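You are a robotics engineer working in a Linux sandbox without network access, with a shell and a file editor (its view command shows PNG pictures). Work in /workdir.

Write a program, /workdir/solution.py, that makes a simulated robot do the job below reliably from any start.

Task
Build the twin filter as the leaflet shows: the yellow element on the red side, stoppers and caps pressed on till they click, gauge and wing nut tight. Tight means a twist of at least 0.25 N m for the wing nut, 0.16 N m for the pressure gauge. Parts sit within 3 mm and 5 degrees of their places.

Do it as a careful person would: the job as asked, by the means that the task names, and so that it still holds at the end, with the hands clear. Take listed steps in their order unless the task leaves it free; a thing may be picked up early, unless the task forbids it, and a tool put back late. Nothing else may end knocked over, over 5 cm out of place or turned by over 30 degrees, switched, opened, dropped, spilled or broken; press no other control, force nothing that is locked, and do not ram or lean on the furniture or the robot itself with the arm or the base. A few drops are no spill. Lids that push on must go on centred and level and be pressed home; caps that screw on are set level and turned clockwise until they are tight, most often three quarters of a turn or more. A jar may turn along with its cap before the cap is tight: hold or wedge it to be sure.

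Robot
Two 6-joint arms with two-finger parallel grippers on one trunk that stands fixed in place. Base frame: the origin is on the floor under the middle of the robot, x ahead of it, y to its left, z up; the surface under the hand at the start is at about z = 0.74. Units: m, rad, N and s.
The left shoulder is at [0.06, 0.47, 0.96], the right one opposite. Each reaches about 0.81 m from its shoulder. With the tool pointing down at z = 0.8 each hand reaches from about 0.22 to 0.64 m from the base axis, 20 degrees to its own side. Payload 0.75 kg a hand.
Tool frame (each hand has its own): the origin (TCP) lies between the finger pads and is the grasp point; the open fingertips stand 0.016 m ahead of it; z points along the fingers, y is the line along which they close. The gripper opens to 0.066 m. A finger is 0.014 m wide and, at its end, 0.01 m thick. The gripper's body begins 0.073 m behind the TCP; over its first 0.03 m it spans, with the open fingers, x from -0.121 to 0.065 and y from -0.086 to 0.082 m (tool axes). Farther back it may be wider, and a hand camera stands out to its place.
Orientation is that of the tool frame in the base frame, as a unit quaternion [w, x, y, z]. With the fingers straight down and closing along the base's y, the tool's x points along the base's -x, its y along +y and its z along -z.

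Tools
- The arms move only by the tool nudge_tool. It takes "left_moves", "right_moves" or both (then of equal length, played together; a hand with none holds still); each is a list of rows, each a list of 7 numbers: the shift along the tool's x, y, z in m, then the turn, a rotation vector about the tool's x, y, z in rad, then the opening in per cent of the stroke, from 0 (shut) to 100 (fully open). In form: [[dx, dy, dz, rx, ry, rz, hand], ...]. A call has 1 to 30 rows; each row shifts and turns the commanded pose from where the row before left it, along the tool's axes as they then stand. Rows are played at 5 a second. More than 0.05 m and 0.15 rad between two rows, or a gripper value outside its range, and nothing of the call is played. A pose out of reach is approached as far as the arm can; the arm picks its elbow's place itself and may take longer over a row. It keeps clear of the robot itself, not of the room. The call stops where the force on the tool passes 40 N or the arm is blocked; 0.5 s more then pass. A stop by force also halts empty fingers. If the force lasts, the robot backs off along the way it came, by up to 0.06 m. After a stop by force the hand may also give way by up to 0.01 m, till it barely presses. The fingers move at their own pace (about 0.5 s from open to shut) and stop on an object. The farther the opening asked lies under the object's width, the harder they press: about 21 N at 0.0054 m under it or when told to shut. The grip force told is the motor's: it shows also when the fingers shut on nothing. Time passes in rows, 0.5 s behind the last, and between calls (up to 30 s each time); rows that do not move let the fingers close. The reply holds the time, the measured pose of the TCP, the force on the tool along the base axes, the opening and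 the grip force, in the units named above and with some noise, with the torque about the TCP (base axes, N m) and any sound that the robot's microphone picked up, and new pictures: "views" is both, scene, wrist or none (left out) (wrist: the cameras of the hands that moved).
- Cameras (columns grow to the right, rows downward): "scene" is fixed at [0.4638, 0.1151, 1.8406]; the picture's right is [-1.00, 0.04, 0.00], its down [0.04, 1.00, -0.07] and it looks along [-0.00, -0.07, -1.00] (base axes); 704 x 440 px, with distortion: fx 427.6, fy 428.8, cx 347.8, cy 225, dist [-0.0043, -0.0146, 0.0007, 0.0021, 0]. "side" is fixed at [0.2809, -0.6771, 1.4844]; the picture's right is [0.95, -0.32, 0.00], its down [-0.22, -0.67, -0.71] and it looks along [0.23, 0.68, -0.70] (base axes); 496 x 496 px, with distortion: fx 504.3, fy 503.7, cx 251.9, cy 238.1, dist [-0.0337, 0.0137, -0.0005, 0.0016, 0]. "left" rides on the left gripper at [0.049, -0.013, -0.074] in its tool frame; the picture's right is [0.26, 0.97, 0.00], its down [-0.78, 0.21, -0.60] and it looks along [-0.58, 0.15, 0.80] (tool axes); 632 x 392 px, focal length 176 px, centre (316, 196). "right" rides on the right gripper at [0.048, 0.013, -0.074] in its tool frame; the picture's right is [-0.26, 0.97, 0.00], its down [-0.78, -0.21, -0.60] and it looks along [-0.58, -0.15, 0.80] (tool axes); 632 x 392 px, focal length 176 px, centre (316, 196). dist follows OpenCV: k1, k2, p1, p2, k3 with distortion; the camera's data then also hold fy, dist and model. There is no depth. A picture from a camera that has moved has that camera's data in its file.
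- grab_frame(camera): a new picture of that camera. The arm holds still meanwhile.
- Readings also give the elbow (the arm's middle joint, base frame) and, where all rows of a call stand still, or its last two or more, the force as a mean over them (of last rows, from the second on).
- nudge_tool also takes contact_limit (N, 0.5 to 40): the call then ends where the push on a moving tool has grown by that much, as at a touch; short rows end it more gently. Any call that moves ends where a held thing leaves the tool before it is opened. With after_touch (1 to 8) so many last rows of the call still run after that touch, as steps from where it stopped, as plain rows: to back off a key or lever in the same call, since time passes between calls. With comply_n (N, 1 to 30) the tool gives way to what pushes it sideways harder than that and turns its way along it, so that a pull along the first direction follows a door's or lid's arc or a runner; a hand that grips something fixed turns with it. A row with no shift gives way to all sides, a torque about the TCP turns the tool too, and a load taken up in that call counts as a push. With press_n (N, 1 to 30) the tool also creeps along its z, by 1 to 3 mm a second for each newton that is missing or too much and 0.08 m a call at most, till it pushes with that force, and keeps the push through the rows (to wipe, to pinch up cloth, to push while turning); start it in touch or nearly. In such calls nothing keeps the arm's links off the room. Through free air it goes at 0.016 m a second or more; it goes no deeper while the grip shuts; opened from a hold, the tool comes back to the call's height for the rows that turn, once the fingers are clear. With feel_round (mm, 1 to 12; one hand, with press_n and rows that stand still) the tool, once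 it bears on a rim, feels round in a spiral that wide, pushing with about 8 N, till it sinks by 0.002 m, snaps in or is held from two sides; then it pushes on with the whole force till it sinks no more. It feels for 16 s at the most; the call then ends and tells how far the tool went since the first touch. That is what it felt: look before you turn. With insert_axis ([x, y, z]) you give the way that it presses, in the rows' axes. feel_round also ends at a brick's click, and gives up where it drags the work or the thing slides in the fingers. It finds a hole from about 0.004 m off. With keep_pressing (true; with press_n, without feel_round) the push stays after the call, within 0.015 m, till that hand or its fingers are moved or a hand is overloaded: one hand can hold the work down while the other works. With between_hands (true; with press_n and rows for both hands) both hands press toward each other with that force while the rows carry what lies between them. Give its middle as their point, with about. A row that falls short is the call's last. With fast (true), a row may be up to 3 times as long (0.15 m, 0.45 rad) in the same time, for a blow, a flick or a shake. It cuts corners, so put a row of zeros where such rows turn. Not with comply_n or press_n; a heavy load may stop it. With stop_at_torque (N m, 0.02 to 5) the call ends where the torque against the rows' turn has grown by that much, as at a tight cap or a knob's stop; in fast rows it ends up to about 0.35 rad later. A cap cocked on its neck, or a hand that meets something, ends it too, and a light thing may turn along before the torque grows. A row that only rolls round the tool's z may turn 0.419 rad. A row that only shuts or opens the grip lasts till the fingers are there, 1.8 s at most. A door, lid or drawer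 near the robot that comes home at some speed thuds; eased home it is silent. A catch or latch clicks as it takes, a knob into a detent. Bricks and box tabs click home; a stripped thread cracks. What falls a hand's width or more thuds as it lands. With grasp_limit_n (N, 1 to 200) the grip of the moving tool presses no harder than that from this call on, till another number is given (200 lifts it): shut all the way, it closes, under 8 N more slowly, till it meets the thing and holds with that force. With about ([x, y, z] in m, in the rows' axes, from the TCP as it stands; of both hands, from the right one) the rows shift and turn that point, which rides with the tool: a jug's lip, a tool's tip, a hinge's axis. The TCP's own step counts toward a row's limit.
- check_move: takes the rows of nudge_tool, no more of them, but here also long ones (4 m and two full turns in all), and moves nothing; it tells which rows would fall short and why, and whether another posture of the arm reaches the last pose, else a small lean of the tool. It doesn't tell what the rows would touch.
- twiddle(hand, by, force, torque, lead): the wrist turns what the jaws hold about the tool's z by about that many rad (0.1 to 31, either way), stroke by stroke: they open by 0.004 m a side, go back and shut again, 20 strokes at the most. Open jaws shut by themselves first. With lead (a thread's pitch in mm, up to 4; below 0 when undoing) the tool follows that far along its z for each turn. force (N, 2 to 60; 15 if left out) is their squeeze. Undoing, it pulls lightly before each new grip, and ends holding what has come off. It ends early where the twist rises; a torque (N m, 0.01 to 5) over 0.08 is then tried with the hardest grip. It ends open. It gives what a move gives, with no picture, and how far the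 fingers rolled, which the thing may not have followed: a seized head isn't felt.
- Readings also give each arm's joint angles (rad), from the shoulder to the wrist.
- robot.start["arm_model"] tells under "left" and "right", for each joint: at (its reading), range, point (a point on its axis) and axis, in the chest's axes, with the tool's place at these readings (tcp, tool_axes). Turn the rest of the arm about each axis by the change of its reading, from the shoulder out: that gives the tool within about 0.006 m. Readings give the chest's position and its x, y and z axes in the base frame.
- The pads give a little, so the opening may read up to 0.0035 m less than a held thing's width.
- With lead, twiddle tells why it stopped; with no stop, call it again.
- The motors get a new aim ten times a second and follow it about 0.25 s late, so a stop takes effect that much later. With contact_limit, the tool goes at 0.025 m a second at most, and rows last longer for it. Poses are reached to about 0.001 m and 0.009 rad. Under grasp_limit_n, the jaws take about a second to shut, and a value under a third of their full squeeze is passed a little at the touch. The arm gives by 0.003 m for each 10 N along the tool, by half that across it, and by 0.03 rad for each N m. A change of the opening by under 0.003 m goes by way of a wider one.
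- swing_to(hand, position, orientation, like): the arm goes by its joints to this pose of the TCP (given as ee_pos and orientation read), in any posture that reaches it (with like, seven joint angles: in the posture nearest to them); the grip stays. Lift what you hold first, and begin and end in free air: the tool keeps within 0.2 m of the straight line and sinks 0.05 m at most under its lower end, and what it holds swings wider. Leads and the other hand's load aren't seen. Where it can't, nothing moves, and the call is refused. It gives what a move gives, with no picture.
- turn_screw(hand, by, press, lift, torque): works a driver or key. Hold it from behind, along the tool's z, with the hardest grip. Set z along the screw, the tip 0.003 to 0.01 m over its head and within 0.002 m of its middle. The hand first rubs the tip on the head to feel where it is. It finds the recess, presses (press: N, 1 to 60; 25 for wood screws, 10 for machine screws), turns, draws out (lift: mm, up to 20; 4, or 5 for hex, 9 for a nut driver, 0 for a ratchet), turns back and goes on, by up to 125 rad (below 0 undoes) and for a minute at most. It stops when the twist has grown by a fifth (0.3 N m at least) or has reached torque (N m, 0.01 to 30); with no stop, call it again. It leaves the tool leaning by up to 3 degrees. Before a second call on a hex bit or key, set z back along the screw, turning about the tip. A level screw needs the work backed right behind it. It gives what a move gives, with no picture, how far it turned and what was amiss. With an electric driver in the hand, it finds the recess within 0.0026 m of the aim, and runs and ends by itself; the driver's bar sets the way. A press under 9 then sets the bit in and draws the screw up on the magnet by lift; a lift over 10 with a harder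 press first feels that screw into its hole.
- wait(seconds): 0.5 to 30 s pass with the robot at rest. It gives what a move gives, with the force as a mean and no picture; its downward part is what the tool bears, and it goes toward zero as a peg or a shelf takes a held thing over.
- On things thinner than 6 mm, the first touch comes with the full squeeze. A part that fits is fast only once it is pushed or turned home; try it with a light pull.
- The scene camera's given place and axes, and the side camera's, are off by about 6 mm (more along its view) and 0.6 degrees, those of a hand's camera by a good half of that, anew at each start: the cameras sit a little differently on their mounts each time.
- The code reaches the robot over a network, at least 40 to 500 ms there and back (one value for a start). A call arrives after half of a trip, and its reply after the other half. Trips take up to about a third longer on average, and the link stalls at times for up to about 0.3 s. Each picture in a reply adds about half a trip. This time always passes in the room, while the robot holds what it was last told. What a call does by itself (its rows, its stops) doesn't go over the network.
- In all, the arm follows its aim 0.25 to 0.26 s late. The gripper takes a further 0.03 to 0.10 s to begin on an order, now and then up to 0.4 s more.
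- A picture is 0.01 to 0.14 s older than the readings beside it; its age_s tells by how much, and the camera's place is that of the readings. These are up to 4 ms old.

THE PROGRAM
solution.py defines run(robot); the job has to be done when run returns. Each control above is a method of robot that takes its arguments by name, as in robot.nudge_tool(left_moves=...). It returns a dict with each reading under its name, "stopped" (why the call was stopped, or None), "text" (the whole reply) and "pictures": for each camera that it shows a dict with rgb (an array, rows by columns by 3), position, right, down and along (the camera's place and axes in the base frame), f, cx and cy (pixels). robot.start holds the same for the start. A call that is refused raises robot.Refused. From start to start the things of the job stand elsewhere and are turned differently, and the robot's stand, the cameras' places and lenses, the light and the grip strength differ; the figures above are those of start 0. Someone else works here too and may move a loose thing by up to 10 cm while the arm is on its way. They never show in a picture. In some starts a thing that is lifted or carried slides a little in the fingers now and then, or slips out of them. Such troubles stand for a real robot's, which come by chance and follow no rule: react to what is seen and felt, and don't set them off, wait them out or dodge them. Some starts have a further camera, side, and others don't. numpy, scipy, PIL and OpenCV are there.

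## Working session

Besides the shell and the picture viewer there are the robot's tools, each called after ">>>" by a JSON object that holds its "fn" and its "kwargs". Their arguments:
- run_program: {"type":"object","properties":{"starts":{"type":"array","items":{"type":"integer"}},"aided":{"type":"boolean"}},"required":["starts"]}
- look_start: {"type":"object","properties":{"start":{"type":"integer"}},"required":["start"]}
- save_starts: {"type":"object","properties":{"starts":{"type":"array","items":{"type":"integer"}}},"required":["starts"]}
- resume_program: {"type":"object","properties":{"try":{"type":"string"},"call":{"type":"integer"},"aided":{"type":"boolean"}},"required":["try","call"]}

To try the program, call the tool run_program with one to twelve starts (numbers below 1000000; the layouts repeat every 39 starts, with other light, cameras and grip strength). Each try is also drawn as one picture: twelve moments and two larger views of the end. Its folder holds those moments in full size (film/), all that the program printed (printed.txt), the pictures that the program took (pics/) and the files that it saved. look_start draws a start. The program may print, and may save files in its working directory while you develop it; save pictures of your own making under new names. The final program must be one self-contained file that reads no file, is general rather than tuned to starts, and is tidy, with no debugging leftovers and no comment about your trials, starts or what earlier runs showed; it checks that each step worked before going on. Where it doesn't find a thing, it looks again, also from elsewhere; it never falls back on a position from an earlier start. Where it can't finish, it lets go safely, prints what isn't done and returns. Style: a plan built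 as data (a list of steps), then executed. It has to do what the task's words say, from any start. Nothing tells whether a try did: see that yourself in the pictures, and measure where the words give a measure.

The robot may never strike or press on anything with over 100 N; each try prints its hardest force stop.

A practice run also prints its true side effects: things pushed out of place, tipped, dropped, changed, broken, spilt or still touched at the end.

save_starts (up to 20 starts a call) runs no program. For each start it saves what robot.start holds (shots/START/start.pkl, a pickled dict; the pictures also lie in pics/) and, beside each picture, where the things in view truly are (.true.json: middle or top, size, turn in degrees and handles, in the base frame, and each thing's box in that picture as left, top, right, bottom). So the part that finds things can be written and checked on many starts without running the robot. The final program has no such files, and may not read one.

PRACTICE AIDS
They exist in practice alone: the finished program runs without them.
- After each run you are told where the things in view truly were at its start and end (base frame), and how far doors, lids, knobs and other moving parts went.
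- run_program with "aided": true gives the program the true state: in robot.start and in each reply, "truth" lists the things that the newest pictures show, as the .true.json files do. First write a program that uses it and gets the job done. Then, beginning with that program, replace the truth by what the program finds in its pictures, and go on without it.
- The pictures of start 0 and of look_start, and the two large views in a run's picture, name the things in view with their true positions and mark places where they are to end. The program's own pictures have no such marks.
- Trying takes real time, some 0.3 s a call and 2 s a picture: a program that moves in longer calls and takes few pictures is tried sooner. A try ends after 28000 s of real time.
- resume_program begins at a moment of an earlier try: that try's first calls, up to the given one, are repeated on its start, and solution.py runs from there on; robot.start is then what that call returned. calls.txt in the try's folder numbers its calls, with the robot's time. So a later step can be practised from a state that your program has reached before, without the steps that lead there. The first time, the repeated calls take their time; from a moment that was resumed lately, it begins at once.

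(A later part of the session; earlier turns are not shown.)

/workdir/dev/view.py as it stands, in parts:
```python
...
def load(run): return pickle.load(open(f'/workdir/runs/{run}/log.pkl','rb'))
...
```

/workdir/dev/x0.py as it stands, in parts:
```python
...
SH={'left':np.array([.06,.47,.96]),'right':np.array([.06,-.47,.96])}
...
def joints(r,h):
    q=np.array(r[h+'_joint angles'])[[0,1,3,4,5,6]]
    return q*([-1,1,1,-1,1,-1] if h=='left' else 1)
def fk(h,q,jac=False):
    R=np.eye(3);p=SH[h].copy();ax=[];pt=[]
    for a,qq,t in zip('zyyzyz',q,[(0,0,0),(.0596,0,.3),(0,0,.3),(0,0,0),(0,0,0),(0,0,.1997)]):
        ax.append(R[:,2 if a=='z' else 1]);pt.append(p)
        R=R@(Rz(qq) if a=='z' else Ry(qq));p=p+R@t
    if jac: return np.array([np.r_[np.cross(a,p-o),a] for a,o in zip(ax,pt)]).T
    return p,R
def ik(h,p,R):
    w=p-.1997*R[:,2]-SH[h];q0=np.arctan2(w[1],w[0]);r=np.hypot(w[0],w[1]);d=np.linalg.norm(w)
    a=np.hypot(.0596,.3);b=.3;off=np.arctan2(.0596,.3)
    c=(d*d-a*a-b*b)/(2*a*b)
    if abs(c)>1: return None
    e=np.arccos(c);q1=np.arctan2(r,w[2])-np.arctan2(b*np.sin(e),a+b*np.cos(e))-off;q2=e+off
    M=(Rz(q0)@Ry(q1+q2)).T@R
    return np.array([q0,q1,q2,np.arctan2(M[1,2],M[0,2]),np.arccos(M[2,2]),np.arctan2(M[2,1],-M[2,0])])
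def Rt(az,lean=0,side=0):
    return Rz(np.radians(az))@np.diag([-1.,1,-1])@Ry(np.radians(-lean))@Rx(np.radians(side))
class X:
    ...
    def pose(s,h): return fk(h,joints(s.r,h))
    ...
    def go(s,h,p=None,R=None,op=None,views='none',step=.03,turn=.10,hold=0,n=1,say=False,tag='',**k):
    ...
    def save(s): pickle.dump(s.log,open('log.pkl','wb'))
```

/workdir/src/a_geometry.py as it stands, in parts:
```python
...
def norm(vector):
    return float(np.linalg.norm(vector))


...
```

```bash
cd /workdir && cat dev/x0.py dev/view.py dev/ba.py dev/common.py tmp/base2.py solution.py
```

```text
"""bare helpers for probing experiments"""
import numpy as np, pickle, time
from scipy.spatial.transform import Rotation as Rot
np.set_printoptions(precision=4,suppress=True,linewidth=170)
def rot(v): return Rot.from_rotvec(np.asarray(v,float)).as_matrix()
def rvec(R): return Rot.from_matrix(R).as_rotvec()
def Rx(a): return rot([a,0,0])
def Ry(a): return rot([0,a,0])
def Rz(a): return rot([0,0,a])
def q2R(q): return Rot.from_quat([q[1],q[2],q[3],q[0]]).as_matrix()
SH={'left':np.array([.06,.47,.96]),'right':np.array([.06,-.47,.96])}
LO=np.array([-3,-1.8,.25,-3,.15,-3]);HI=np.array([3,1.2,3.1,3,2.18,3])
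def joints(r,h):
    q=np.array(r[h+'_joint angles'])[[0,1,3,4,5,6]]
    return q*([-1,1,1,-1,1,-1] if h=='left' else 1)
def fk(h,q,jac=False):
    R=np.eye(3);p=SH[h].copy();ax=[];pt=[]
    for a,qq,t in zip('zyyzyz',q,[(0,0,0),(.0596,0,.3),(0,0,.3),(0,0,0),(0,0,0),(0,0,.1997)]):
        ax.append(R[:,2 if a=='z' else 1]);pt.append(p)
        R=R@(Rz(qq) if a=='z' else Ry(qq));p=p+R@t
    if jac: return np.array([np.r_[np.cross(a,p-o),a] for a,o in zip(ax,pt)]).T
    return p,R
def ik(h,p,R):
    w=p-.1997*R[:,2]-SH[h];q0=np.arctan2(w[1],w[0]);r=np.hypot(w[0],w[1]);d=np.linalg.norm(w)
    a=np.hypot(.0596,.3);b=.3;off=np.arctan2(.0596,.3)
    c=(d*d-a*a-b*b)/(2*a*b)
    if abs(c)>1: return None
    e=np.arccos(c);q1=np.arctan2(r,w[2])-np.arctan2(b*np.sin(e),a+b*np.cos(e))-off;q2=e+off
    M=(Rz(q0)@Ry(q1+q2)).T@R
    return np.array([q0,q1,q2,np.arctan2(M[1,2],M[0,2]),np.arccos(M[2,2]),np.arctan2(M[2,1],-M[2,0])])
def Rt(az,lean=0,side=0):
    return Rz(np.radians(az))@np.diag([-1.,1,-1])@Ry(np.radians(-lean))@Rx(np.radians(side))
class X:
    def __init__(s,robot):
        s.robot=robot;r=s.r=robot.start;s.log=[r]
        s.cmd={h:fk(h,joints(r,h)) for h in SH};s.op={h:100 for h in SH}
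    def pose(s,h): return fk(h,joints(s.r,h))
    def rec(s,r,**k):
        r=dict(r);r['cmd']=dict(s.cmd);r.update(k);s.log.append(r);s.r=r;return r
    def go(s,h,p=None,R=None,op=None,views='none',step=.03,turn=.10,hold=0,n=1,say=False,tag='',**k):
        p0,R0=s.cmd[h];p=p0 if p is None else np.array(p,float);R=R0 if R is None else R
        if op is not None: s.op[h]=op
        op=s.op[h];rv=rvec(R0.T@R);qa,qb=ik(h,p0,R0),ik(h,p,R)
        if qb is None or (qb<LO).any() or (qb>HI).any(): print('skip',tag,p,qb);return s.r
        big=np.linalg.norm(rv)>.3 or np.linalg.norm(p-p0)>.15
        n=int(max(n,np.ceil(np.linalg.norm(p-p0)/step),np.ceil((np.abs(qb-qa).sum()*.7 if big else np.linalg.norm(rv))/turn)))
        rows=[];pc,Rc=p0,R0
        for i in range(1,n+1):
            pn,Rn=fk(h,qa+(qb-qa)*i/n) if big else (p0+(p-p0)*i/n,R0@rot(rv*i/n))
            rows.append(list(Rc.T@(pn-pc))+list(rvec(Rc.T@Rn))+[op]);pc,Rc=pn,Rn
        rows+=[[0]*6+[op]]*hold
        rows=[[float(x) for x in a] for a in rows]
        while len(rows)>30:
            s.robot.nudge_tool(**{h+'_moves':rows[:30]},views='none');rows=rows[30:]
        r=s.robot.nudge_tool(**{h+'_moves':rows},views=views,**k)
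        s.cmd[h]=(p,R);s.rec(r,hand=h,tag=tag)
        ex=[l for l in r['text'].split('\n') if not l.startswith(('left_','right_','chest','t:')) and 'joints allow' not in l]
        if say or ex:
            pm,Rm=s.pose(h)
            print(len(s.log)-1,tag,h,r['t'],'p',np.round(pm*1e3,1),'err',np.round((pm-p)*1e3,1),np.round(np.degrees(rvec(Rm@R.T)),1),'F',r[h+'_contact_force'],'T',r[h+'_ft_torque'],'op',r[h+'_opening'],r[h+'_grasp_force'],ex)
        return r
    def grab(s,c,tag=''):
        r=s.robot.grab_frame(camera=c);q=s.r;s.rec({**q,**r},hand=c,tag=tag);return r
    def thing(s,name,k=0): return [t for t in s.log[0]['truth'] if t['name']==name][k]
    def save(s): pickle.dump(s.log,open('log.pkl','wb'))
import cv2,numpy as np,pickle
def mont(ims,cols,path='/workdir/tmp/c.png',s=1,labels=None):
    H=max(i.shape[0] for i in ims);W=max(i.shape[1] for i in ims);out=[]
    for k,i in enumerate(ims):
        if i.ndim==2: i=np.dstack([i]*3)
        i=np.pad(np.clip(i,0,255).astype(np.uint8),((0,H-i.shape[0]),(0,W-i.shape[1]),(0,0)))
        i=np.ascontiguousarray(cv2.resize(i,None,fx=s,fy=s,interpolation=cv2.INTER_CUBIC if s>1 else cv2.INTER_AREA))
        if labels is not None: cv2.putText(i,str(labels[k]),(3,14),0,.5,(255,0,255),1)
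        out.append(i)
    while len(out)%cols: out.append(out[0]*0)
    cv2.imwrite(path,np.vstack([np.hstack(out[r:r+cols]) for r in range(0,len(out),cols)])[:,:,::-1])
def load(run): return pickle.load(open(f'/workdir/runs/{run}/log.pkl','rb'))
def proj(P,X):
    d=X-P['position'];z=d@P['along']
    return np.stack([P['cx']+P['f']*(d@P['right'])/z,P['cy']+P.get('fy',P['f'])*(d@P['down'])/z],-1)
def rect(P,o,ex,ey,xr,yr,s=3,grid=10):
    xs=np.arange(xr[0],xr[1],1/s);ys=np.arange(yr[0],yr[1],1/s)
    uv=proj(P,o+xs[None,:,None]*1e-3*ex+ys[:,None,None]*1e-3*ey).astype(np.float32)
    im=cv2.remap(P['rgb'],uv[...,0],uv[...,1],cv2.INTER_CUBIC);im=(255*(im/255.)**.6).astype(np.uint8)
    for x in range(-300,300,grid):
        for y in range(-300,300,grid):
            cv2.circle(im,(int((x-xr[0])*s),int((y-yr[0])*s)),1 if x%50 or y%50 else 2,(255,0,0) if x and y else (0,255,255),-1)
    return im
def overlay(pic,items,s=3,box=None,others=()):
    from d_fitting import visible_edges
    im=cv2.resize(pic.rgb,None,fx=s,fy=s,interpolation=cv2.INTER_CUBIC);allp=[]
    for k,(sh,T) in enumerate(items):
        _,px,_,_=visible_edges(pic,sh,T,others);allp.append(px)
        for u in px: cv2.circle(im,(int((u[0]+.5)*s*4),int((u[1]+.5)*s*4)),4,[(255,0,255),(0,255,255),(255,128,0)][k%3],-1,cv2.LINE_AA,2)
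    if box=='auto':
        p=np.vstack(allp)
        box=(max(0,int(p[:,0].min()-10)),max(0,int(p[:,1].min()-10)),int(p[:,0].max()+10),int(p[:,1].max()+10)) if len(p) else None
    return im if box is None else im[int(box[1]*s):int(box[3]*s),int(box[0]*s):int(box[2]*s)]
"""bundle adjustment of shape parameters"""
from d_fitting import *
def ba(make,P,obs,iters=4,blur=(1.5,1.0,.7,.6),sig=2.0,fixed=(),say=True):
    """obs: dicts pic,pose,prior,cov,others,(arg)"""
    P=dict(P);P0=dict(P);keys=[k for k in P if k not in fixed];n=len(keys)
    for it in range(iters):
        b=blur[min(it,len(blur)-1)];H=np.eye(n)/sig**2;g=np.array([P0[k]-P[k] for k in keys])/sig**2;cache={};sc=[]
        for o in obs:
            a=o.get('arg')
            if a not in cache:
                mk=(lambda p:make(p)) if a is None else (lambda p:make(p,a))
                cache[a]=(mk(P),[mk({**P,k:P[k]+1e-4}) for k in keys],[mk({**P,k:P[k]-1e-4}) for k in keys])
            S,Sp,Sm=cache[a];pic=o['pic'];ot=o.get('others',())
            f=refine([pic],S,o['pose'],o['prior'],o['cov'],ot,blurs=(b,b));o['pose']=T=f.pose;o['fit']=f;sc.append(f.score)
            arms,px,nr,keep=visible_edges(pic,S,T,ot)
            if len(arms)<8: continue
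            eye=apply(inverse(T),pic.pose[:3,3]);p0=S.edges(eye)[0]
            rate=np.einsum('ni,nij->nj',nr,pixel_rates(pic,T,arms));D=[]
            for s1,s2 in zip(Sp,Sm):
                p1=s1.edges(eye)[0];e=1e-4
                if len(p1)!=len(p0): p1=s2.edges(eye)[0];e=-e
                D.append((((p1-p0)[keep]/e@T[:3,:3].T)*rate[:,:3]).sum(1) if len(p1)==len(p0) else np.zeros(len(keep)))
            D=np.array(D).T
            off,w=pic.edge_peaks(px,nr,math.ceil(2*b+1));m=w*np.exp(-.5*(off/b)**2);sh=m/(m.sum(1,keepdims=True)+.2);W=sh.sum(1);r=(sh*off).sum(1)
            K=np.linalg.inv(o['cov'])*o.get('k',3);A=K+(rate.T*W)@rate;B=(rate.T*W)@D;ga=rate.T@r+K@offset(T,o['prior'])
            H+=(D.T*W)@D-B.T@np.linalg.solve(A,B);g+=D.T@r-B.T@np.linalg.solve(A,ga)
        d=np.linalg.solve(H,g)
        for k,x in zip(keys,d): P[k]+=x
        if say: print(it,'score %.3f'%np.mean(sc),'max step %.2f'%np.abs(d).max())
    sd=np.sqrt(np.diag(np.linalg.inv(H)))
    print(' '.join(f'{k}={P[k]:.2f}({s:.2f})' for k,s in zip(keys,sd)))
    return P
import sys; sys.path[:0]=['/workdir/dev','/workdir/src']
from view import *
from ba import *
import x0
np.set_printoptions(precision=2,suppress=True,linewidth=170)
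MO={h:frame([.0486,s*.013,-.074],Rotation.from_matrix(np.array([[-.256*s,.9667,0],[-.7757,-.2056*s,-.5966],[-.5768,-.1527*s,.8025]]).T).as_matrix()) for h,s in (('left',-1),('right',1))}
@lru_cache(None)
def hand(half):
    lumps=[];marks=[]
    for s in (-1,1):
        f=lambda L:[(x,s*(half+y),z) for x,y,z in L]
        lumps+=[f([(8,0,16),(-1,0,16),(8,2,16),(-1,2,16),(19,5,-37),(19,23,-37),(-23,6,-50),(-23,25,-50),(19,7,-58),(19,25,-58),(-21,7,-58),(-21,25,-58)]),
          f([(x,y,z) for x,z in [(19,-36),(27,-41),(30,-49),(27,-56),(20,-58),(19,-58)] for y in (5.5,25)]),
          f([(x,y,z) for x in(-20,20) for y in (7,25) for z in(-58,-73)])]
        marks+=[f([(8,0,16),(-1,0,16)])]
    return Shape(marks=marks,lumps=lumps)
def tool(r,h): p,R=x0.fk(h,x0.joints(r,h));return frame(p,R)
def wrist(r,h,mount=None):
    pic=Picture(r['pictures'][h]);T=tool(r,h);pic.pose=T@(MO[h] if mount is None else mount)
    return pic,T,[(hand(round(r[h+'_opening']*500)),T)]
def tw(x): return np.r_[x[:3]*1e3,x[3:]/DEG]
def truth_pose(t):
    return frame([t['centre'][0],t['centre'][1],t['foot_top_z'][0]],rot_z(t['yaw']*DEG))
import sys; sys.path[:0]=['dev']
from common import *
def make(P):
    g=lambda k:P[k];bh=g('bh');ph=g('ph');sy=g('sy');py=g('py')
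    rounds=[(0,sy,g('rr'),0,bh,g('rt')),(0,py,g('gr'),g('gb'),bh,g('gh'))]
    for s in(-1,1):
        x=s*g('sx');u=s*g('px')
        rounds+=[(x,sy,g('sr'),0,bh,g('sh')),(x,sy,g('sr2'),0,g('sh2'),g('sh2')),(x,sy,g('pr'),0,g('sh2'),g('pt')),(x,sy,g('pr2'),g('pb'),g('pt2'),g('pt2')),(u,py,g('dr'),0,bh,bh+g('dh')),(u,py,g('nr'),0,bh+g('dh'),g('nh')),(u,py,g('nr2'),g('nb'),g('nh2'),g('nh2'))]
    marks=[]
    for a in(-1,1):
        for b in(-1,1):
            marks+=[[(a*x,b*y,ph) for x,y in[(0,g('Y')),(g('mx')-g('mw'),g('Y')),(g('mx')-g('mw'),70-g('md')),(g('mx')+g('mw'),70-g('md')),(g('mx')+g('mw'),g('Y')),(122-g('c'),g('Y')),(122,g('Y')-g('c')),(122,g('my')+g('mw')),(122-g('md'),g('my')+g('mw')),(122-g('md'),g('my')-g('mw')),(122,g('my')-g('mw')),(122,0)]]]
    marks+=[[(x,-g('by'),z) for x,z in[(-g('lx'),g('l0')),(g('lx'),g('l0')),(g('lx'),g('l1')),(-g('lx'),g('l1')),(-g('lx'),g('l0'))]]]
    marks+=[[(-100,-70,g('z0')),(100,-70,g('z0'))]]
    return Shape(rounds,[(box(-g("bx"),g("bx"),-g("by"),g("by2")),ph+g('e'),bh)],marks)
P=dict(by2=52,Y=70,c=10,ph=4,z0=0,e=0,bx=105,by=55,bh=25,sx=58,sy=18.7,sr=21,sh=38.5,sr2=18,sh2=43,pr=7,pb=3,pt=61,pr2=4.5,pt2=64.5,px=82,py=-35.3,dr=16,dh=2.5,nr=7.2,nb=4,nh=40,nr2=5.5,nh2=42,gr=11.5,gb=5.6,gh=37,rr=3.6,rt=184,mx=73,my=42,mw=3.7,md=10,lx=45,l0=7.4,l1=19.6)
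_,old=pickle.load(open('tmp/base1.pkl','rb'))
Ls={k:load(k) for k in ['005_start9','005_start37']};obs=[]
for run,i,pose,_ in old:
    L=Ls[run];r=L[i];B=truth_pose(L[0]['truth'][0]);pic,T,ot=wrist(r,'right');J=lever(B[:3,3]-T[:3,3])
    obs.append(dict(pic=pic,pose=pose@frame((0,0,-.004)),prior=B,cov=J@spread(8,2.5)@J.T,others=ot,T=T,r=r,run=run,i=i,k=1))
P=ba(make,P,obs,14,blur=(1.5,1.2,1,.7),sig=1,fixed=('ph',),say=False)
print(np.round([o['fit'].score for o in obs],2))
pickle.dump((P,[(o['run'],o['i'],o['pose'],o['fit'].score) for o in obs]),open('tmp/base2.pkl','wb'))
mont([overlay(obs[18]['pic'],[(make(P),obs[18]['pose'])],5,(150,0,480,200),obs[18]['others'])],1)
from scipy.optimize import least_squares
def grav(q):
    s1,s2=q[1],q[1]+q[2];p,R=x0.fk('right',q);J=x0.fk('right',q,True)
    c=-.09*R[:,2]-.015*R[:,0];tau=.7*(J[:3]+np.cross(J[3:].T,c).T)[2]*-9.8
    tau[1]+=9.8*(.8*(.2*np.sin(s1+.15))+.9*(.306*np.sin(s1+.196)+.17*np.sin(s2)));tau[2]+=9.8*.9*.17*np.sin(s2)
    return tau
for run in Ls:
    O=[o for o in obs if o['run']==run];Q=[x0.joints(o['r'],'right') for o in O];G=[grav(q) for q in Q]
    S=[np.sign(q-x0.joints(Ls[run][o['i']-1],'right')) for q,o in zip(Q,O)]
    for use in ([0,0,0],[1,0,0],[1,1,0],[1,1,1]):
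        def res(x,full=False):
            out=[]
            for o,q,g,s in zip(O,Q,G,S):
                T=frame(*x0.fk('right',q+x[:6]*DEG+use[0]*x[18:24]*DEG*g+use[1]*x[24:30]*DEG*np.tanh(g/.03)+use[2]*x[30:36]*DEG*s))@nudged(np.eye(4),np.r_[x[6:9]*MM,x[9:12]*DEG])
                Tt=nudged(o['prior'],np.r_[x[12:15]*MM,x[15:18]*DEG])@inverse(o['pose'])@o['T']
                out.append(tw(offset(T,Tt)))
            out=np.array(out)
            return out if full else np.r_[(out/[.5,.5,.5,.15,.15,.15]).ravel(),x/np.r_[[2]*6,2,2,3,.3,.3,.3,.4,.4,.5,.02,.02,.3,[1]*18]]
        x=least_squares(res,np.zeros(36)).x
        print(run,use,'rms',res(x,True).std(0),'\n   off',x[:6],'mount',x[6:12],'base',x[12:18],'\n   comp',x[18:24],'play',x[24:30],'dir',x[30:])
import sys; sys.path.insert(0,'/workdir/dev')
from x0 import *
def run(robot):
    x=X(robot)
    try: main(x)
    finally: x.save()
def main(x):
    rng=np.random.default_rng(0)
    b=x.thing('filter base');c=np.array(b['centre']);c[2]=0
    x.go('left',[.3,.4,1.05],Rt(0))
    x.go('right',c+[-.05,-.1,1.03],Rt(45))
    
    # views of the base
    for dx,dy,z,az,le in [(-.03,0,1.0,0,0),(0,0,1.0,45,0),(0,-.02,1.0,90,0),(0.02,0,1.0,150,0),(-.02,0,1.0,-50,0),(-.05,-.05,.96,45,20),(-.08,-.08,.96,45,0),(-.08,-.08,.87,45,0),(-.07,-.07,.83,45,25),(-.07,-.07,.83,10,25),(-.07,-.06,.83,20,40),(-.08,-.08,.97,45,0),(-.10,0,.96,0,20),(-.08,0,.85,0,20),(-.06,0,.85,0,35),(-.10,0,.97,0,20),(0,-.13,.96,90,20),(0,-.12,.83,90,20),(0.01,-.10,.83,90,45),(0.01,-.10,.90,90,60),(0,-.13,.99,90,20)]:
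        x.go('right',c+[dx,dy,z],Rt(az,le),views='wrist',tag='base')
    # friction
    for p0,R0 in [(np.array([.40,-.3,.93]),Rt(30,0)),(np.array([.56,-.25,.95]),Rt(30,20))]:
        x.go('right',p0,R0)
        for i in range(30):
            s=[.003,.01,.03][i%3]
            x.go('right',p0+rng.uniform(-s,s,3),R0@rot(rng.uniform(-1,1,3)*s*4),tag='fr',hold=2*(i%2))
    # gripper seen by the other hand
    x.go('right',[.33,-.06,1.03],Rt(45))
    x.go('left',[.33,.12,1.10],Rt(-90,55),views='both',tag='grip')
    for az in [90,135,180,0,-45,-90]:
        x.go('right',None,Rt(az),tag='grip');x.grab('left',tag='grip');x.grab('side',tag='grip');x.grab('scene',tag='grip')
```

View /workdir/start0/pics/000_side.png

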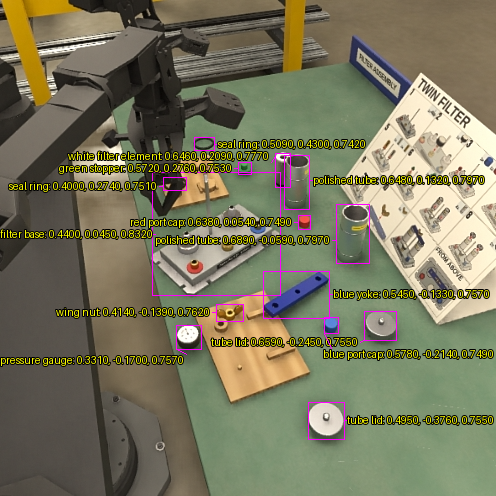

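View /workdir/start0/pics/000_scene.png

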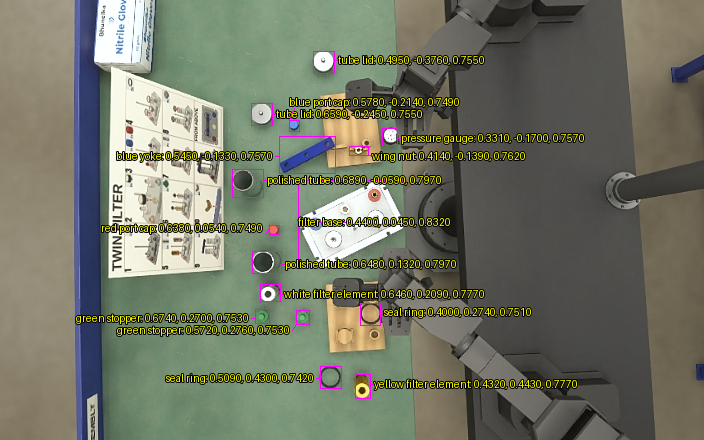

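```bash
cd /workdir && python3 -c "
import pickle,json,numpy as np
for k in (3,9):
    s=pickle.load(open(f'shots/{k}/start.pkl','rb'))
    print(list(s.keys()))
    T=json.load(open(f'shots/{k}/pics/000_scene.true.json'))
    print(T if isinstance(T,dict) and 0 else '', type(T))
    for t in (T if isinstance(T,list) else T['things']): print(t)
    break
"; ls shots/3/pics; cat tmp/fing2.py
```

```text
['stopped', 'text', 't', 'left_ee_pos', 'left_orientation', 'left_contact_force', 'left_ft_torque', 'left_opening', 'left_grasp_force', 'left_joint angles', 'left_elbow', 'right_ee_pos', 'right_orientation', 'right_contact_force', 'right_ft_torque', 'right_opening', 'right_grasp_force', 'right_joint angles', 'right_elbow', 'chest position', 'chest axes', 'pictures']
 <class 'dict'>
{'name': 'filter base', 'centre': [0.47, -0.05, 0.832], 'size': [0.244, 0.14, 0.184], 'yaw': -90.0, 'tilt': 0, 'foot_top_z': [0.74, 0.924], 'box': [273, 186, 370, 245]}
{'name': 'seal ring', 'centre': [0.452, 0.331, 0.742], 'size': [0.054, 0.054, 0.005], 'yaw': -91.0, 'tilt': 0, 'foot_top_z': [0.74, 0.745], 'box': [165, 203, 187, 223]}
{'name': 'yellow filter element', 'centre': [0.358, -0.036, 0.777], 'size': [0.034, 0.034, 0.075], 'yaw': -119.0, 'tilt': 0, 'foot_top_z': [0.74, 0.815], 'box': [304, 248, 320, 265]}
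{'name': 'polished tube', 'centre': [0.642, 0.246, 0.797], 'size': [0.05, 0.05, 0.115], 'yaw': 69.0, 'tilt': 0, 'foot_top_z': [0.74, 0.855], 'box': [192, 119, 226, 153]}
{'name': 'tube lid', 'centre': [0.545, -0.316, 0.755], 'size': [0.054, 0.054, 0.03], 'yaw': 77.0, 'tilt': 0, 'foot_top_z': [0.74, 0.77], 'box': [415, 182, 437, 203]}
{'name': 'seal ring', 'centre': [0.645, 0.119, 0.742], 'size': [0.054, 0.054, 0.005], 'yaw': 116.0, 'tilt': 0, 'foot_top_z': [0.74, 0.745], 'box': [254, 137, 274, 157]}
{'name': 'white filter element', 'centre': [0.549, 0.322, 0.777], 'size': [0.034, 0.034, 0.075], 'yaw': -102.0, 'tilt': 0, 'foot_top_z': [0.74, 0.815], 'box': [166, 163, 191, 183]}
{'name': 'polished tube', 'centre': [0.687, -0.024, 0.797], 'size': [0.05, 0.05, 0.115], 'yaw': 87.0, 'tilt': 0, 'foot_top_z': [0.74, 0.855], 'box': [305, 108, 328, 144]}
{'name': 'tube lid', 'centre': [0.629, -0.21, 0.755], 'size': [0.054, 0.054, 0.03], 'yaw': 22.0, 'tilt': 0, 'foot_top_z': [0.74, 0.77], 'box': [377, 148, 398, 169]}
{'name': 'blue yoke', 'centre': [0.528, -0.451, 0.751], 'size': [0.15, 0.026, 0.012], 'yaw': 169.0, 'tilt': 7, 'foot_top_z': [0.74, 0.761], 'box': [467, 173, 490, 232]}
{'name': 'green stopper', 'centre': [0.446, 0.217, 0.762], 'size': [0.032, 0.032, 0.027], 'yaw': 96.0, 'tilt': 0, 'foot_top_z': [0.749, 0.776], 'box': [211, 210, 223, 223]}
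{'name': 'red port cap', 'centre': [0.523, -0.416, 0.749], 'size': [0.024, 0.024, 0.018], 'yaw': 74.0, 'tilt': 0, 'foot_top_z': [0.74, 0.758], 'box': [460, 198, 471, 209]}
{'name': 'green stopper', 'centre': [0.324, -0.104, 0.753], 'size': [0.032, 0.032, 0.027], 'yaw': -152.0, 'tilt': 0, 'foot_top_z': [0.74, 0.767], 'box': [333, 267, 345, 279]}
{'name': 'blue port cap', 'centre': [0.701, -0.226, 0.749], 'size': [0.024, 0.024, 0.018], 'yaw': 133.0, 'tilt': 0, 'foot_top_z': [0.74, 0.758], 'box': [390, 127, 400, 138]}
{'name': 'wing nut', 'centre': [0.408, -0.409, 0.762], 'size': [0.048, 0.018, 0.027], 'yaw': 70.0, 'tilt': 0, 'foot_top_z': [0.749, 0.776], 'box': [453, 243, 473, 252]}
{'name': 'pressure gauge', 'centre': [0.327, -0.446, 0.757], 'size': [0.04, 0.04, 0.035], 'yaw': -98.0, 'tilt': 0, 'foot_top_z': [0.74, 0.775], 'box': [468, 273, 486, 289]}
000_left.json
000_left.png
000_left.true.json
000_right.json
000_right.png
000_right.true.json
000_scene.json
000_scene.png
000_scene.true.json
000_side.json
000_side.png
000_side.true.json
import sys; sys.path[:0]=['dev','src']
from view import *
from ba import *
from x0 import q2R
np.set_printoptions(precision=2,suppress=True)
MO={h:frame([.0486,s*.013,-.074],Rotation.from_matrix(np.array([[-.256*s,.9667,0],[-.7757,-.2056*s,-.5966],[-.5768,-.1527*s,.8025]]).T).as_matrix()) for h,s in (('left',-1),('right',1))}
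def make(P,half):
    marks=[]
    for s in (-1,1):
        def pt(x,y,z): return (x,s*(half+y),z)
        tn=pt(P['tnx'],P['ty'],P['tz']);tf=pt(P['tfx'],P['ty'],P['tz'])
        marks+=[[tn,tf,pt(P['fx'],P['fy'],-45)],[pt(P['tnx'],P['ty']+P['tt'],P['tz']),pt(P['ox'],P['oy'],-20)],[pt(P['bix'],P['biy']+2,P['bz']),pt(P['box'],P['boy']-1,P['bz'])],[pt(P['box'],P['boy'],-60),pt(P['box'],P['boy'],-69)],[pt(P['bfx'],P['biy'],-60),pt(P['bfx'],P['biy'],-69)]]
    return Shape(marks=marks,pitch=1.2)
P=dict(tnx=5,tfx=-4,ty=0,tz=16,fx=-21,fy=6,tt=.3,ox=14,oy=15,bix=19,biy=7,bz=-58,box=20,boy=24,bfx=-20)
obs=[]
def add(d,h):
    pic=Picture(d['pictures'][h]);pic.pose=MO[h];half=round(d[h+'_opening']*500,1)
    half=33.0 if half>32.8 else half
    o=dict(pic=pic,prior=np.eye(4),cov=spread(2,.35),arg=half,h=h,k=1)
    o['pose']=locate(pic,make(P,half),o['prior'],o['cov']).pose;pic.maps={};obs.append(o)
for i in range(30):
    d=pickle.load(open(f'shots/{i}/start.pkl','rb'))
    for h in SIDES: add(d,h)
L=load('003_start3');add(L[26],'right');add(L[27],'right')
P=ba(make,P,obs,8,blur=(2,2,1.5,1,.7),fixed=('bix',))
for h in SIDES:
    E=np.array([offset(np.eye(4),o['pose']) for o in obs if o['h']==h]);E[:,:3]*=1e3;E[:,3:]/=DEG;print(h,E.mean(0),E.std(0))
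print(np.sort([o['fit'].score for o in obs]))
mont([overlay(o['pic'],[(make(P,o['arg']),o['pose'])],1.4,(0,120,632,392)) for o in obs[:4]+obs[-2:]],2)
```

```bash
cd /workdir && cat > tmp/kp.py <<'E'
import sys; sys.path[:0]=['dev']
from common import *
for run in ['005_start9','005_start37']:
    L=load(run);D=[];TA=[];Q=[];S=[];prev=None
    for r in L[1:]:
        if r.get('hand')!='right' or r.get('tag') not in('fr','base'): continue
        q=x0.joints(r,'right');c=x0.ik('right',*r['cmd']['right']);J=x0.fk('right',q,True)
        if prev is not None:
            D.append(c-q);TA.append(J.T@np.r_[r['right_contact_force'],r['right_ft_torque']]);Q.append(q);S.append(q-prev)
        prev=q
    D=np.array(D);TA=np.array(TA);Q=np.array(Q);S=np.array(S)
    for j in range(6):
        g=[.306*np.sin(Q[:,1]+.196),.3*np.sin(Q[:,1]+Q[:,2]),.2*np.sin(Q[:,1]+Q[:,2]+Q[:,4])]
        A=np.c_[D[:,j],np.ones(len(D)),g[0],g[1],g[2]];x=np.linalg.lstsq(A,TA[:,j],rcond=None)[0]
        m=np.abs(S[:,j])>.003;s=np.sign(S[:,j])
        B=np.c_[np.ones(len(D)),g[0],g[1],g[2],s,s*g[0],s*g[1],s*g[2]][m]
        if j not in(1,2): B=B[:,[0,4]]
        y=np.linalg.solve(B.T@B+np.eye(B.shape[1])*1e-3,B.T@D[m,j])
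        print(run,j,'kp',x,'res %.3f'%(A@x-TA[:,j]).std(),'| play',y*1e3,'res %.1f'%((B@y-D[m,j]).std()*1e3))
print(L[5]['text'])
E
python3 tmp/kp.py
```

```text
005_start9 0 kp [-37.59  -1.28  -0.39   4.35   2.12] res 0.298 | play [-1.96  3.49] res 2.2
005_start9 1 kp [-3.76 -2.5  -2.36 11.7  -1.13] res 0.928 | play [ -1.24 -47.76  -2.28 -38.08  17.69  36.32 -11.82  15.97] res 1.9
005_start9 2 kp [-254.2     4.39   -1.87  -13.65   -1.72] res 1.210 | play [ 19.1  -10.51 -59.88  -8.21   1.24 -20.5   34.    24.69] res 3.6
005_start9 3 kp [ 4.89 -0.05  1.15 -0.19 -1.21] res 0.139 | play [-4.35  2.6 ] res 4.6
005_start9 4 kp [109.14  -0.19  -0.52   1.21   4.87] res 1.396 | play [-1.44  5.18] res 3.7
005_start9 5 kp [-0.03  0.02 -0.03 -0.07  0.02] res 0.029 | play [0.88 3.35] res 4.2
005_start37 0 kp [-21.67   0.26  -2.47   0.04   3.73] res 0.247 | play [-0.64  3.06] res 2.2
005_start37 1 kp [-3.96 -3.06  2.25 11.57 -4.26] res 0.942 | play [  7.25 -41.83 -42.93 -50.74  11.37  25.16  13.11  -5.43] res 3.6
005_start37 2 kp [-236.35    3.01   -2.22   -8.09   -9.14] res 1.234 | play [ 14.22 -12.73 -41.36 -27.8    6.73 -28.3   17.57  36.31] res 4.3
005_start37 3 kp [ 3.82  0.22  0.83 -1.19 -0.23] res 0.151 | play [0.96 3.6 ] res 5.1
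005_start37 4 kp [79.25 -0.73  0.95  2.86 -1.79] res 1.425 | play [-0.72  3.61] res 4.9
005_start37 5 kp [ 0.38  0.02  0.07 -0.08  0.03] res 0.033 | play [-1.82  4.16] res 4.8
t: 14.9
left_ee_pos: [0.3003, 0.4002, 1.0487]
left_orientation: [-0.004, -0.003, 1.0, -0.007]
left_contact_force: [4.7, -1.7, 0.7]
left_ft_torque: [0.03, 0.12, 0.02]
left_opening: 0.0661
left_grasp_force: 0.0
left_joint angles: [0.274, -0.354, 0.0, 1.974, 0.016, 1.527, 0.279]
left_elbow: [0.0157, 0.4846, 1.2628]
right_ee_pos: [0.4079, -0.1829, 0.9878]
right_orientation: [-0.013, -0.705, 0.709, -0.002]
right_contact_force: [8.6, 8.0, 1.3]
right_ft_torque: [-0.08, 0.17, -0.03]
right_opening: 0.0663
right_grasp_force: 0.0
right_joint angles: [0.691, 0.347, 0.0, 1.333, -0.005, 1.485, -0.874]
right_elbow: [0.1815, -0.3677, 1.2217]
right joints allow a turn about the tool's z of: [3.84, -2.094]
chest position: [0.0011, 0.0002, 0.9598]
chest axes: [[1.0, 0.0, 0.0], [0.0, 1.0, 0.0], [0.0, 0.0, 1.0]]
```

```bash
cd /workdir && cat > solution.py <<'E'
import sys; sys.path.insert(0,'/workdir/dev')
from x0 import *
def run(robot):
    x=X(robot)
    try: main(x)
    finally: x.save()
def free_spot(x,h):
    P=np.array([t['centre'][:2]+[np.hypot(*t['size'][:2])/2] for t in x.log[0]['truth']])
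    best=None
    for r in np.arange(.40,.52,.02):
        for a in np.arange(-40,41,4):
            p=SH[h][:2]+r*np.array([np.cos(np.radians(a)),np.sin(np.radians(a))])
            d=(np.linalg.norm(P[:,:2]-p,axis=1)-P[:,2]).min()-max(0,abs(p[1])-.58)*3-max(0,.5-p[0])
            if best is None or d>best[0]: best=(d,p,a)
    return best[1],best[2]
def main(x):
    for h in SH:
        p,a=free_spot(x,h)
        x.go(h,np.r_[p,1.0],Rt(a))
        x.go(h,np.r_[p,.90],Rt(a))
        for op in (100,75,50,25,10,0):
            x.go(h,op=op,hold=4,views='wrist',tag='fing')
    h='right';p,a=free_spot(x,h);q0=ik(h,*x.cmd[h])
    amp=np.array([.010,.045,.028,.015,.02,.015])
    s=np.r_[np.linspace(0,1,7)[1:],np.linspace(1,-1,17)[1:],np.linspace(-1,1,17)[1:],np.linspace(1,0,5)[1:]]
    for v in s:
        x.go(h,*fk(h,q0+amp*v),tag='hys')
    for v in (1,0,-1,0,1,1,1,0,0,0):
        x.go(h,*fk(h,q0+amp*v),tag='hys2',hold=3)
    # press on the table
    x.go(h,np.r_[p,.80],Rt(a))
    for z in list(np.arange(.79,.715,-.004))+[.73,.74,.75,.76,.77,.78,.79,.80,.81]:
        r=x.go(h,np.r_[p,z],Rt(a),tag='press',hold=2)
        if r['stopped']: x.go(h,tag='after',hold=2,say=True);break
    x.go(h,np.r_[p,.83],Rt(a),tag='up',say=True)
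    x.go(h,np.r_[p,.79],Rt(a),tag='dn',say=True)
    x.go(h,np.r_[p,.725],Rt(a),tag='cl',say=True,contact_limit=5,step=.005)
    x.go(h,tag='after',hold=2,say=True)
    x.cmd[h]=x.pose(h)
    x.go(h,x.cmd[h][0]+[0,0,.05],tag='up',say=True)
    x.go(h,x.cmd[h][0]-[0,0,.035],tag='dn',say=True)
    x.go(h,tag='pn',hold=20,say=True,press_n=10)
    x.go(h,tag='after',hold=2,say=True)
    x.go(h,x.cmd[h][0]+[0,0,.05],tag='up',say=True)
E
sed -i "s/print(len(s.log)-1,tag,h/print(len(s.log)-1,tag,h/" dev/x0.py
```

```text
(no output)
```

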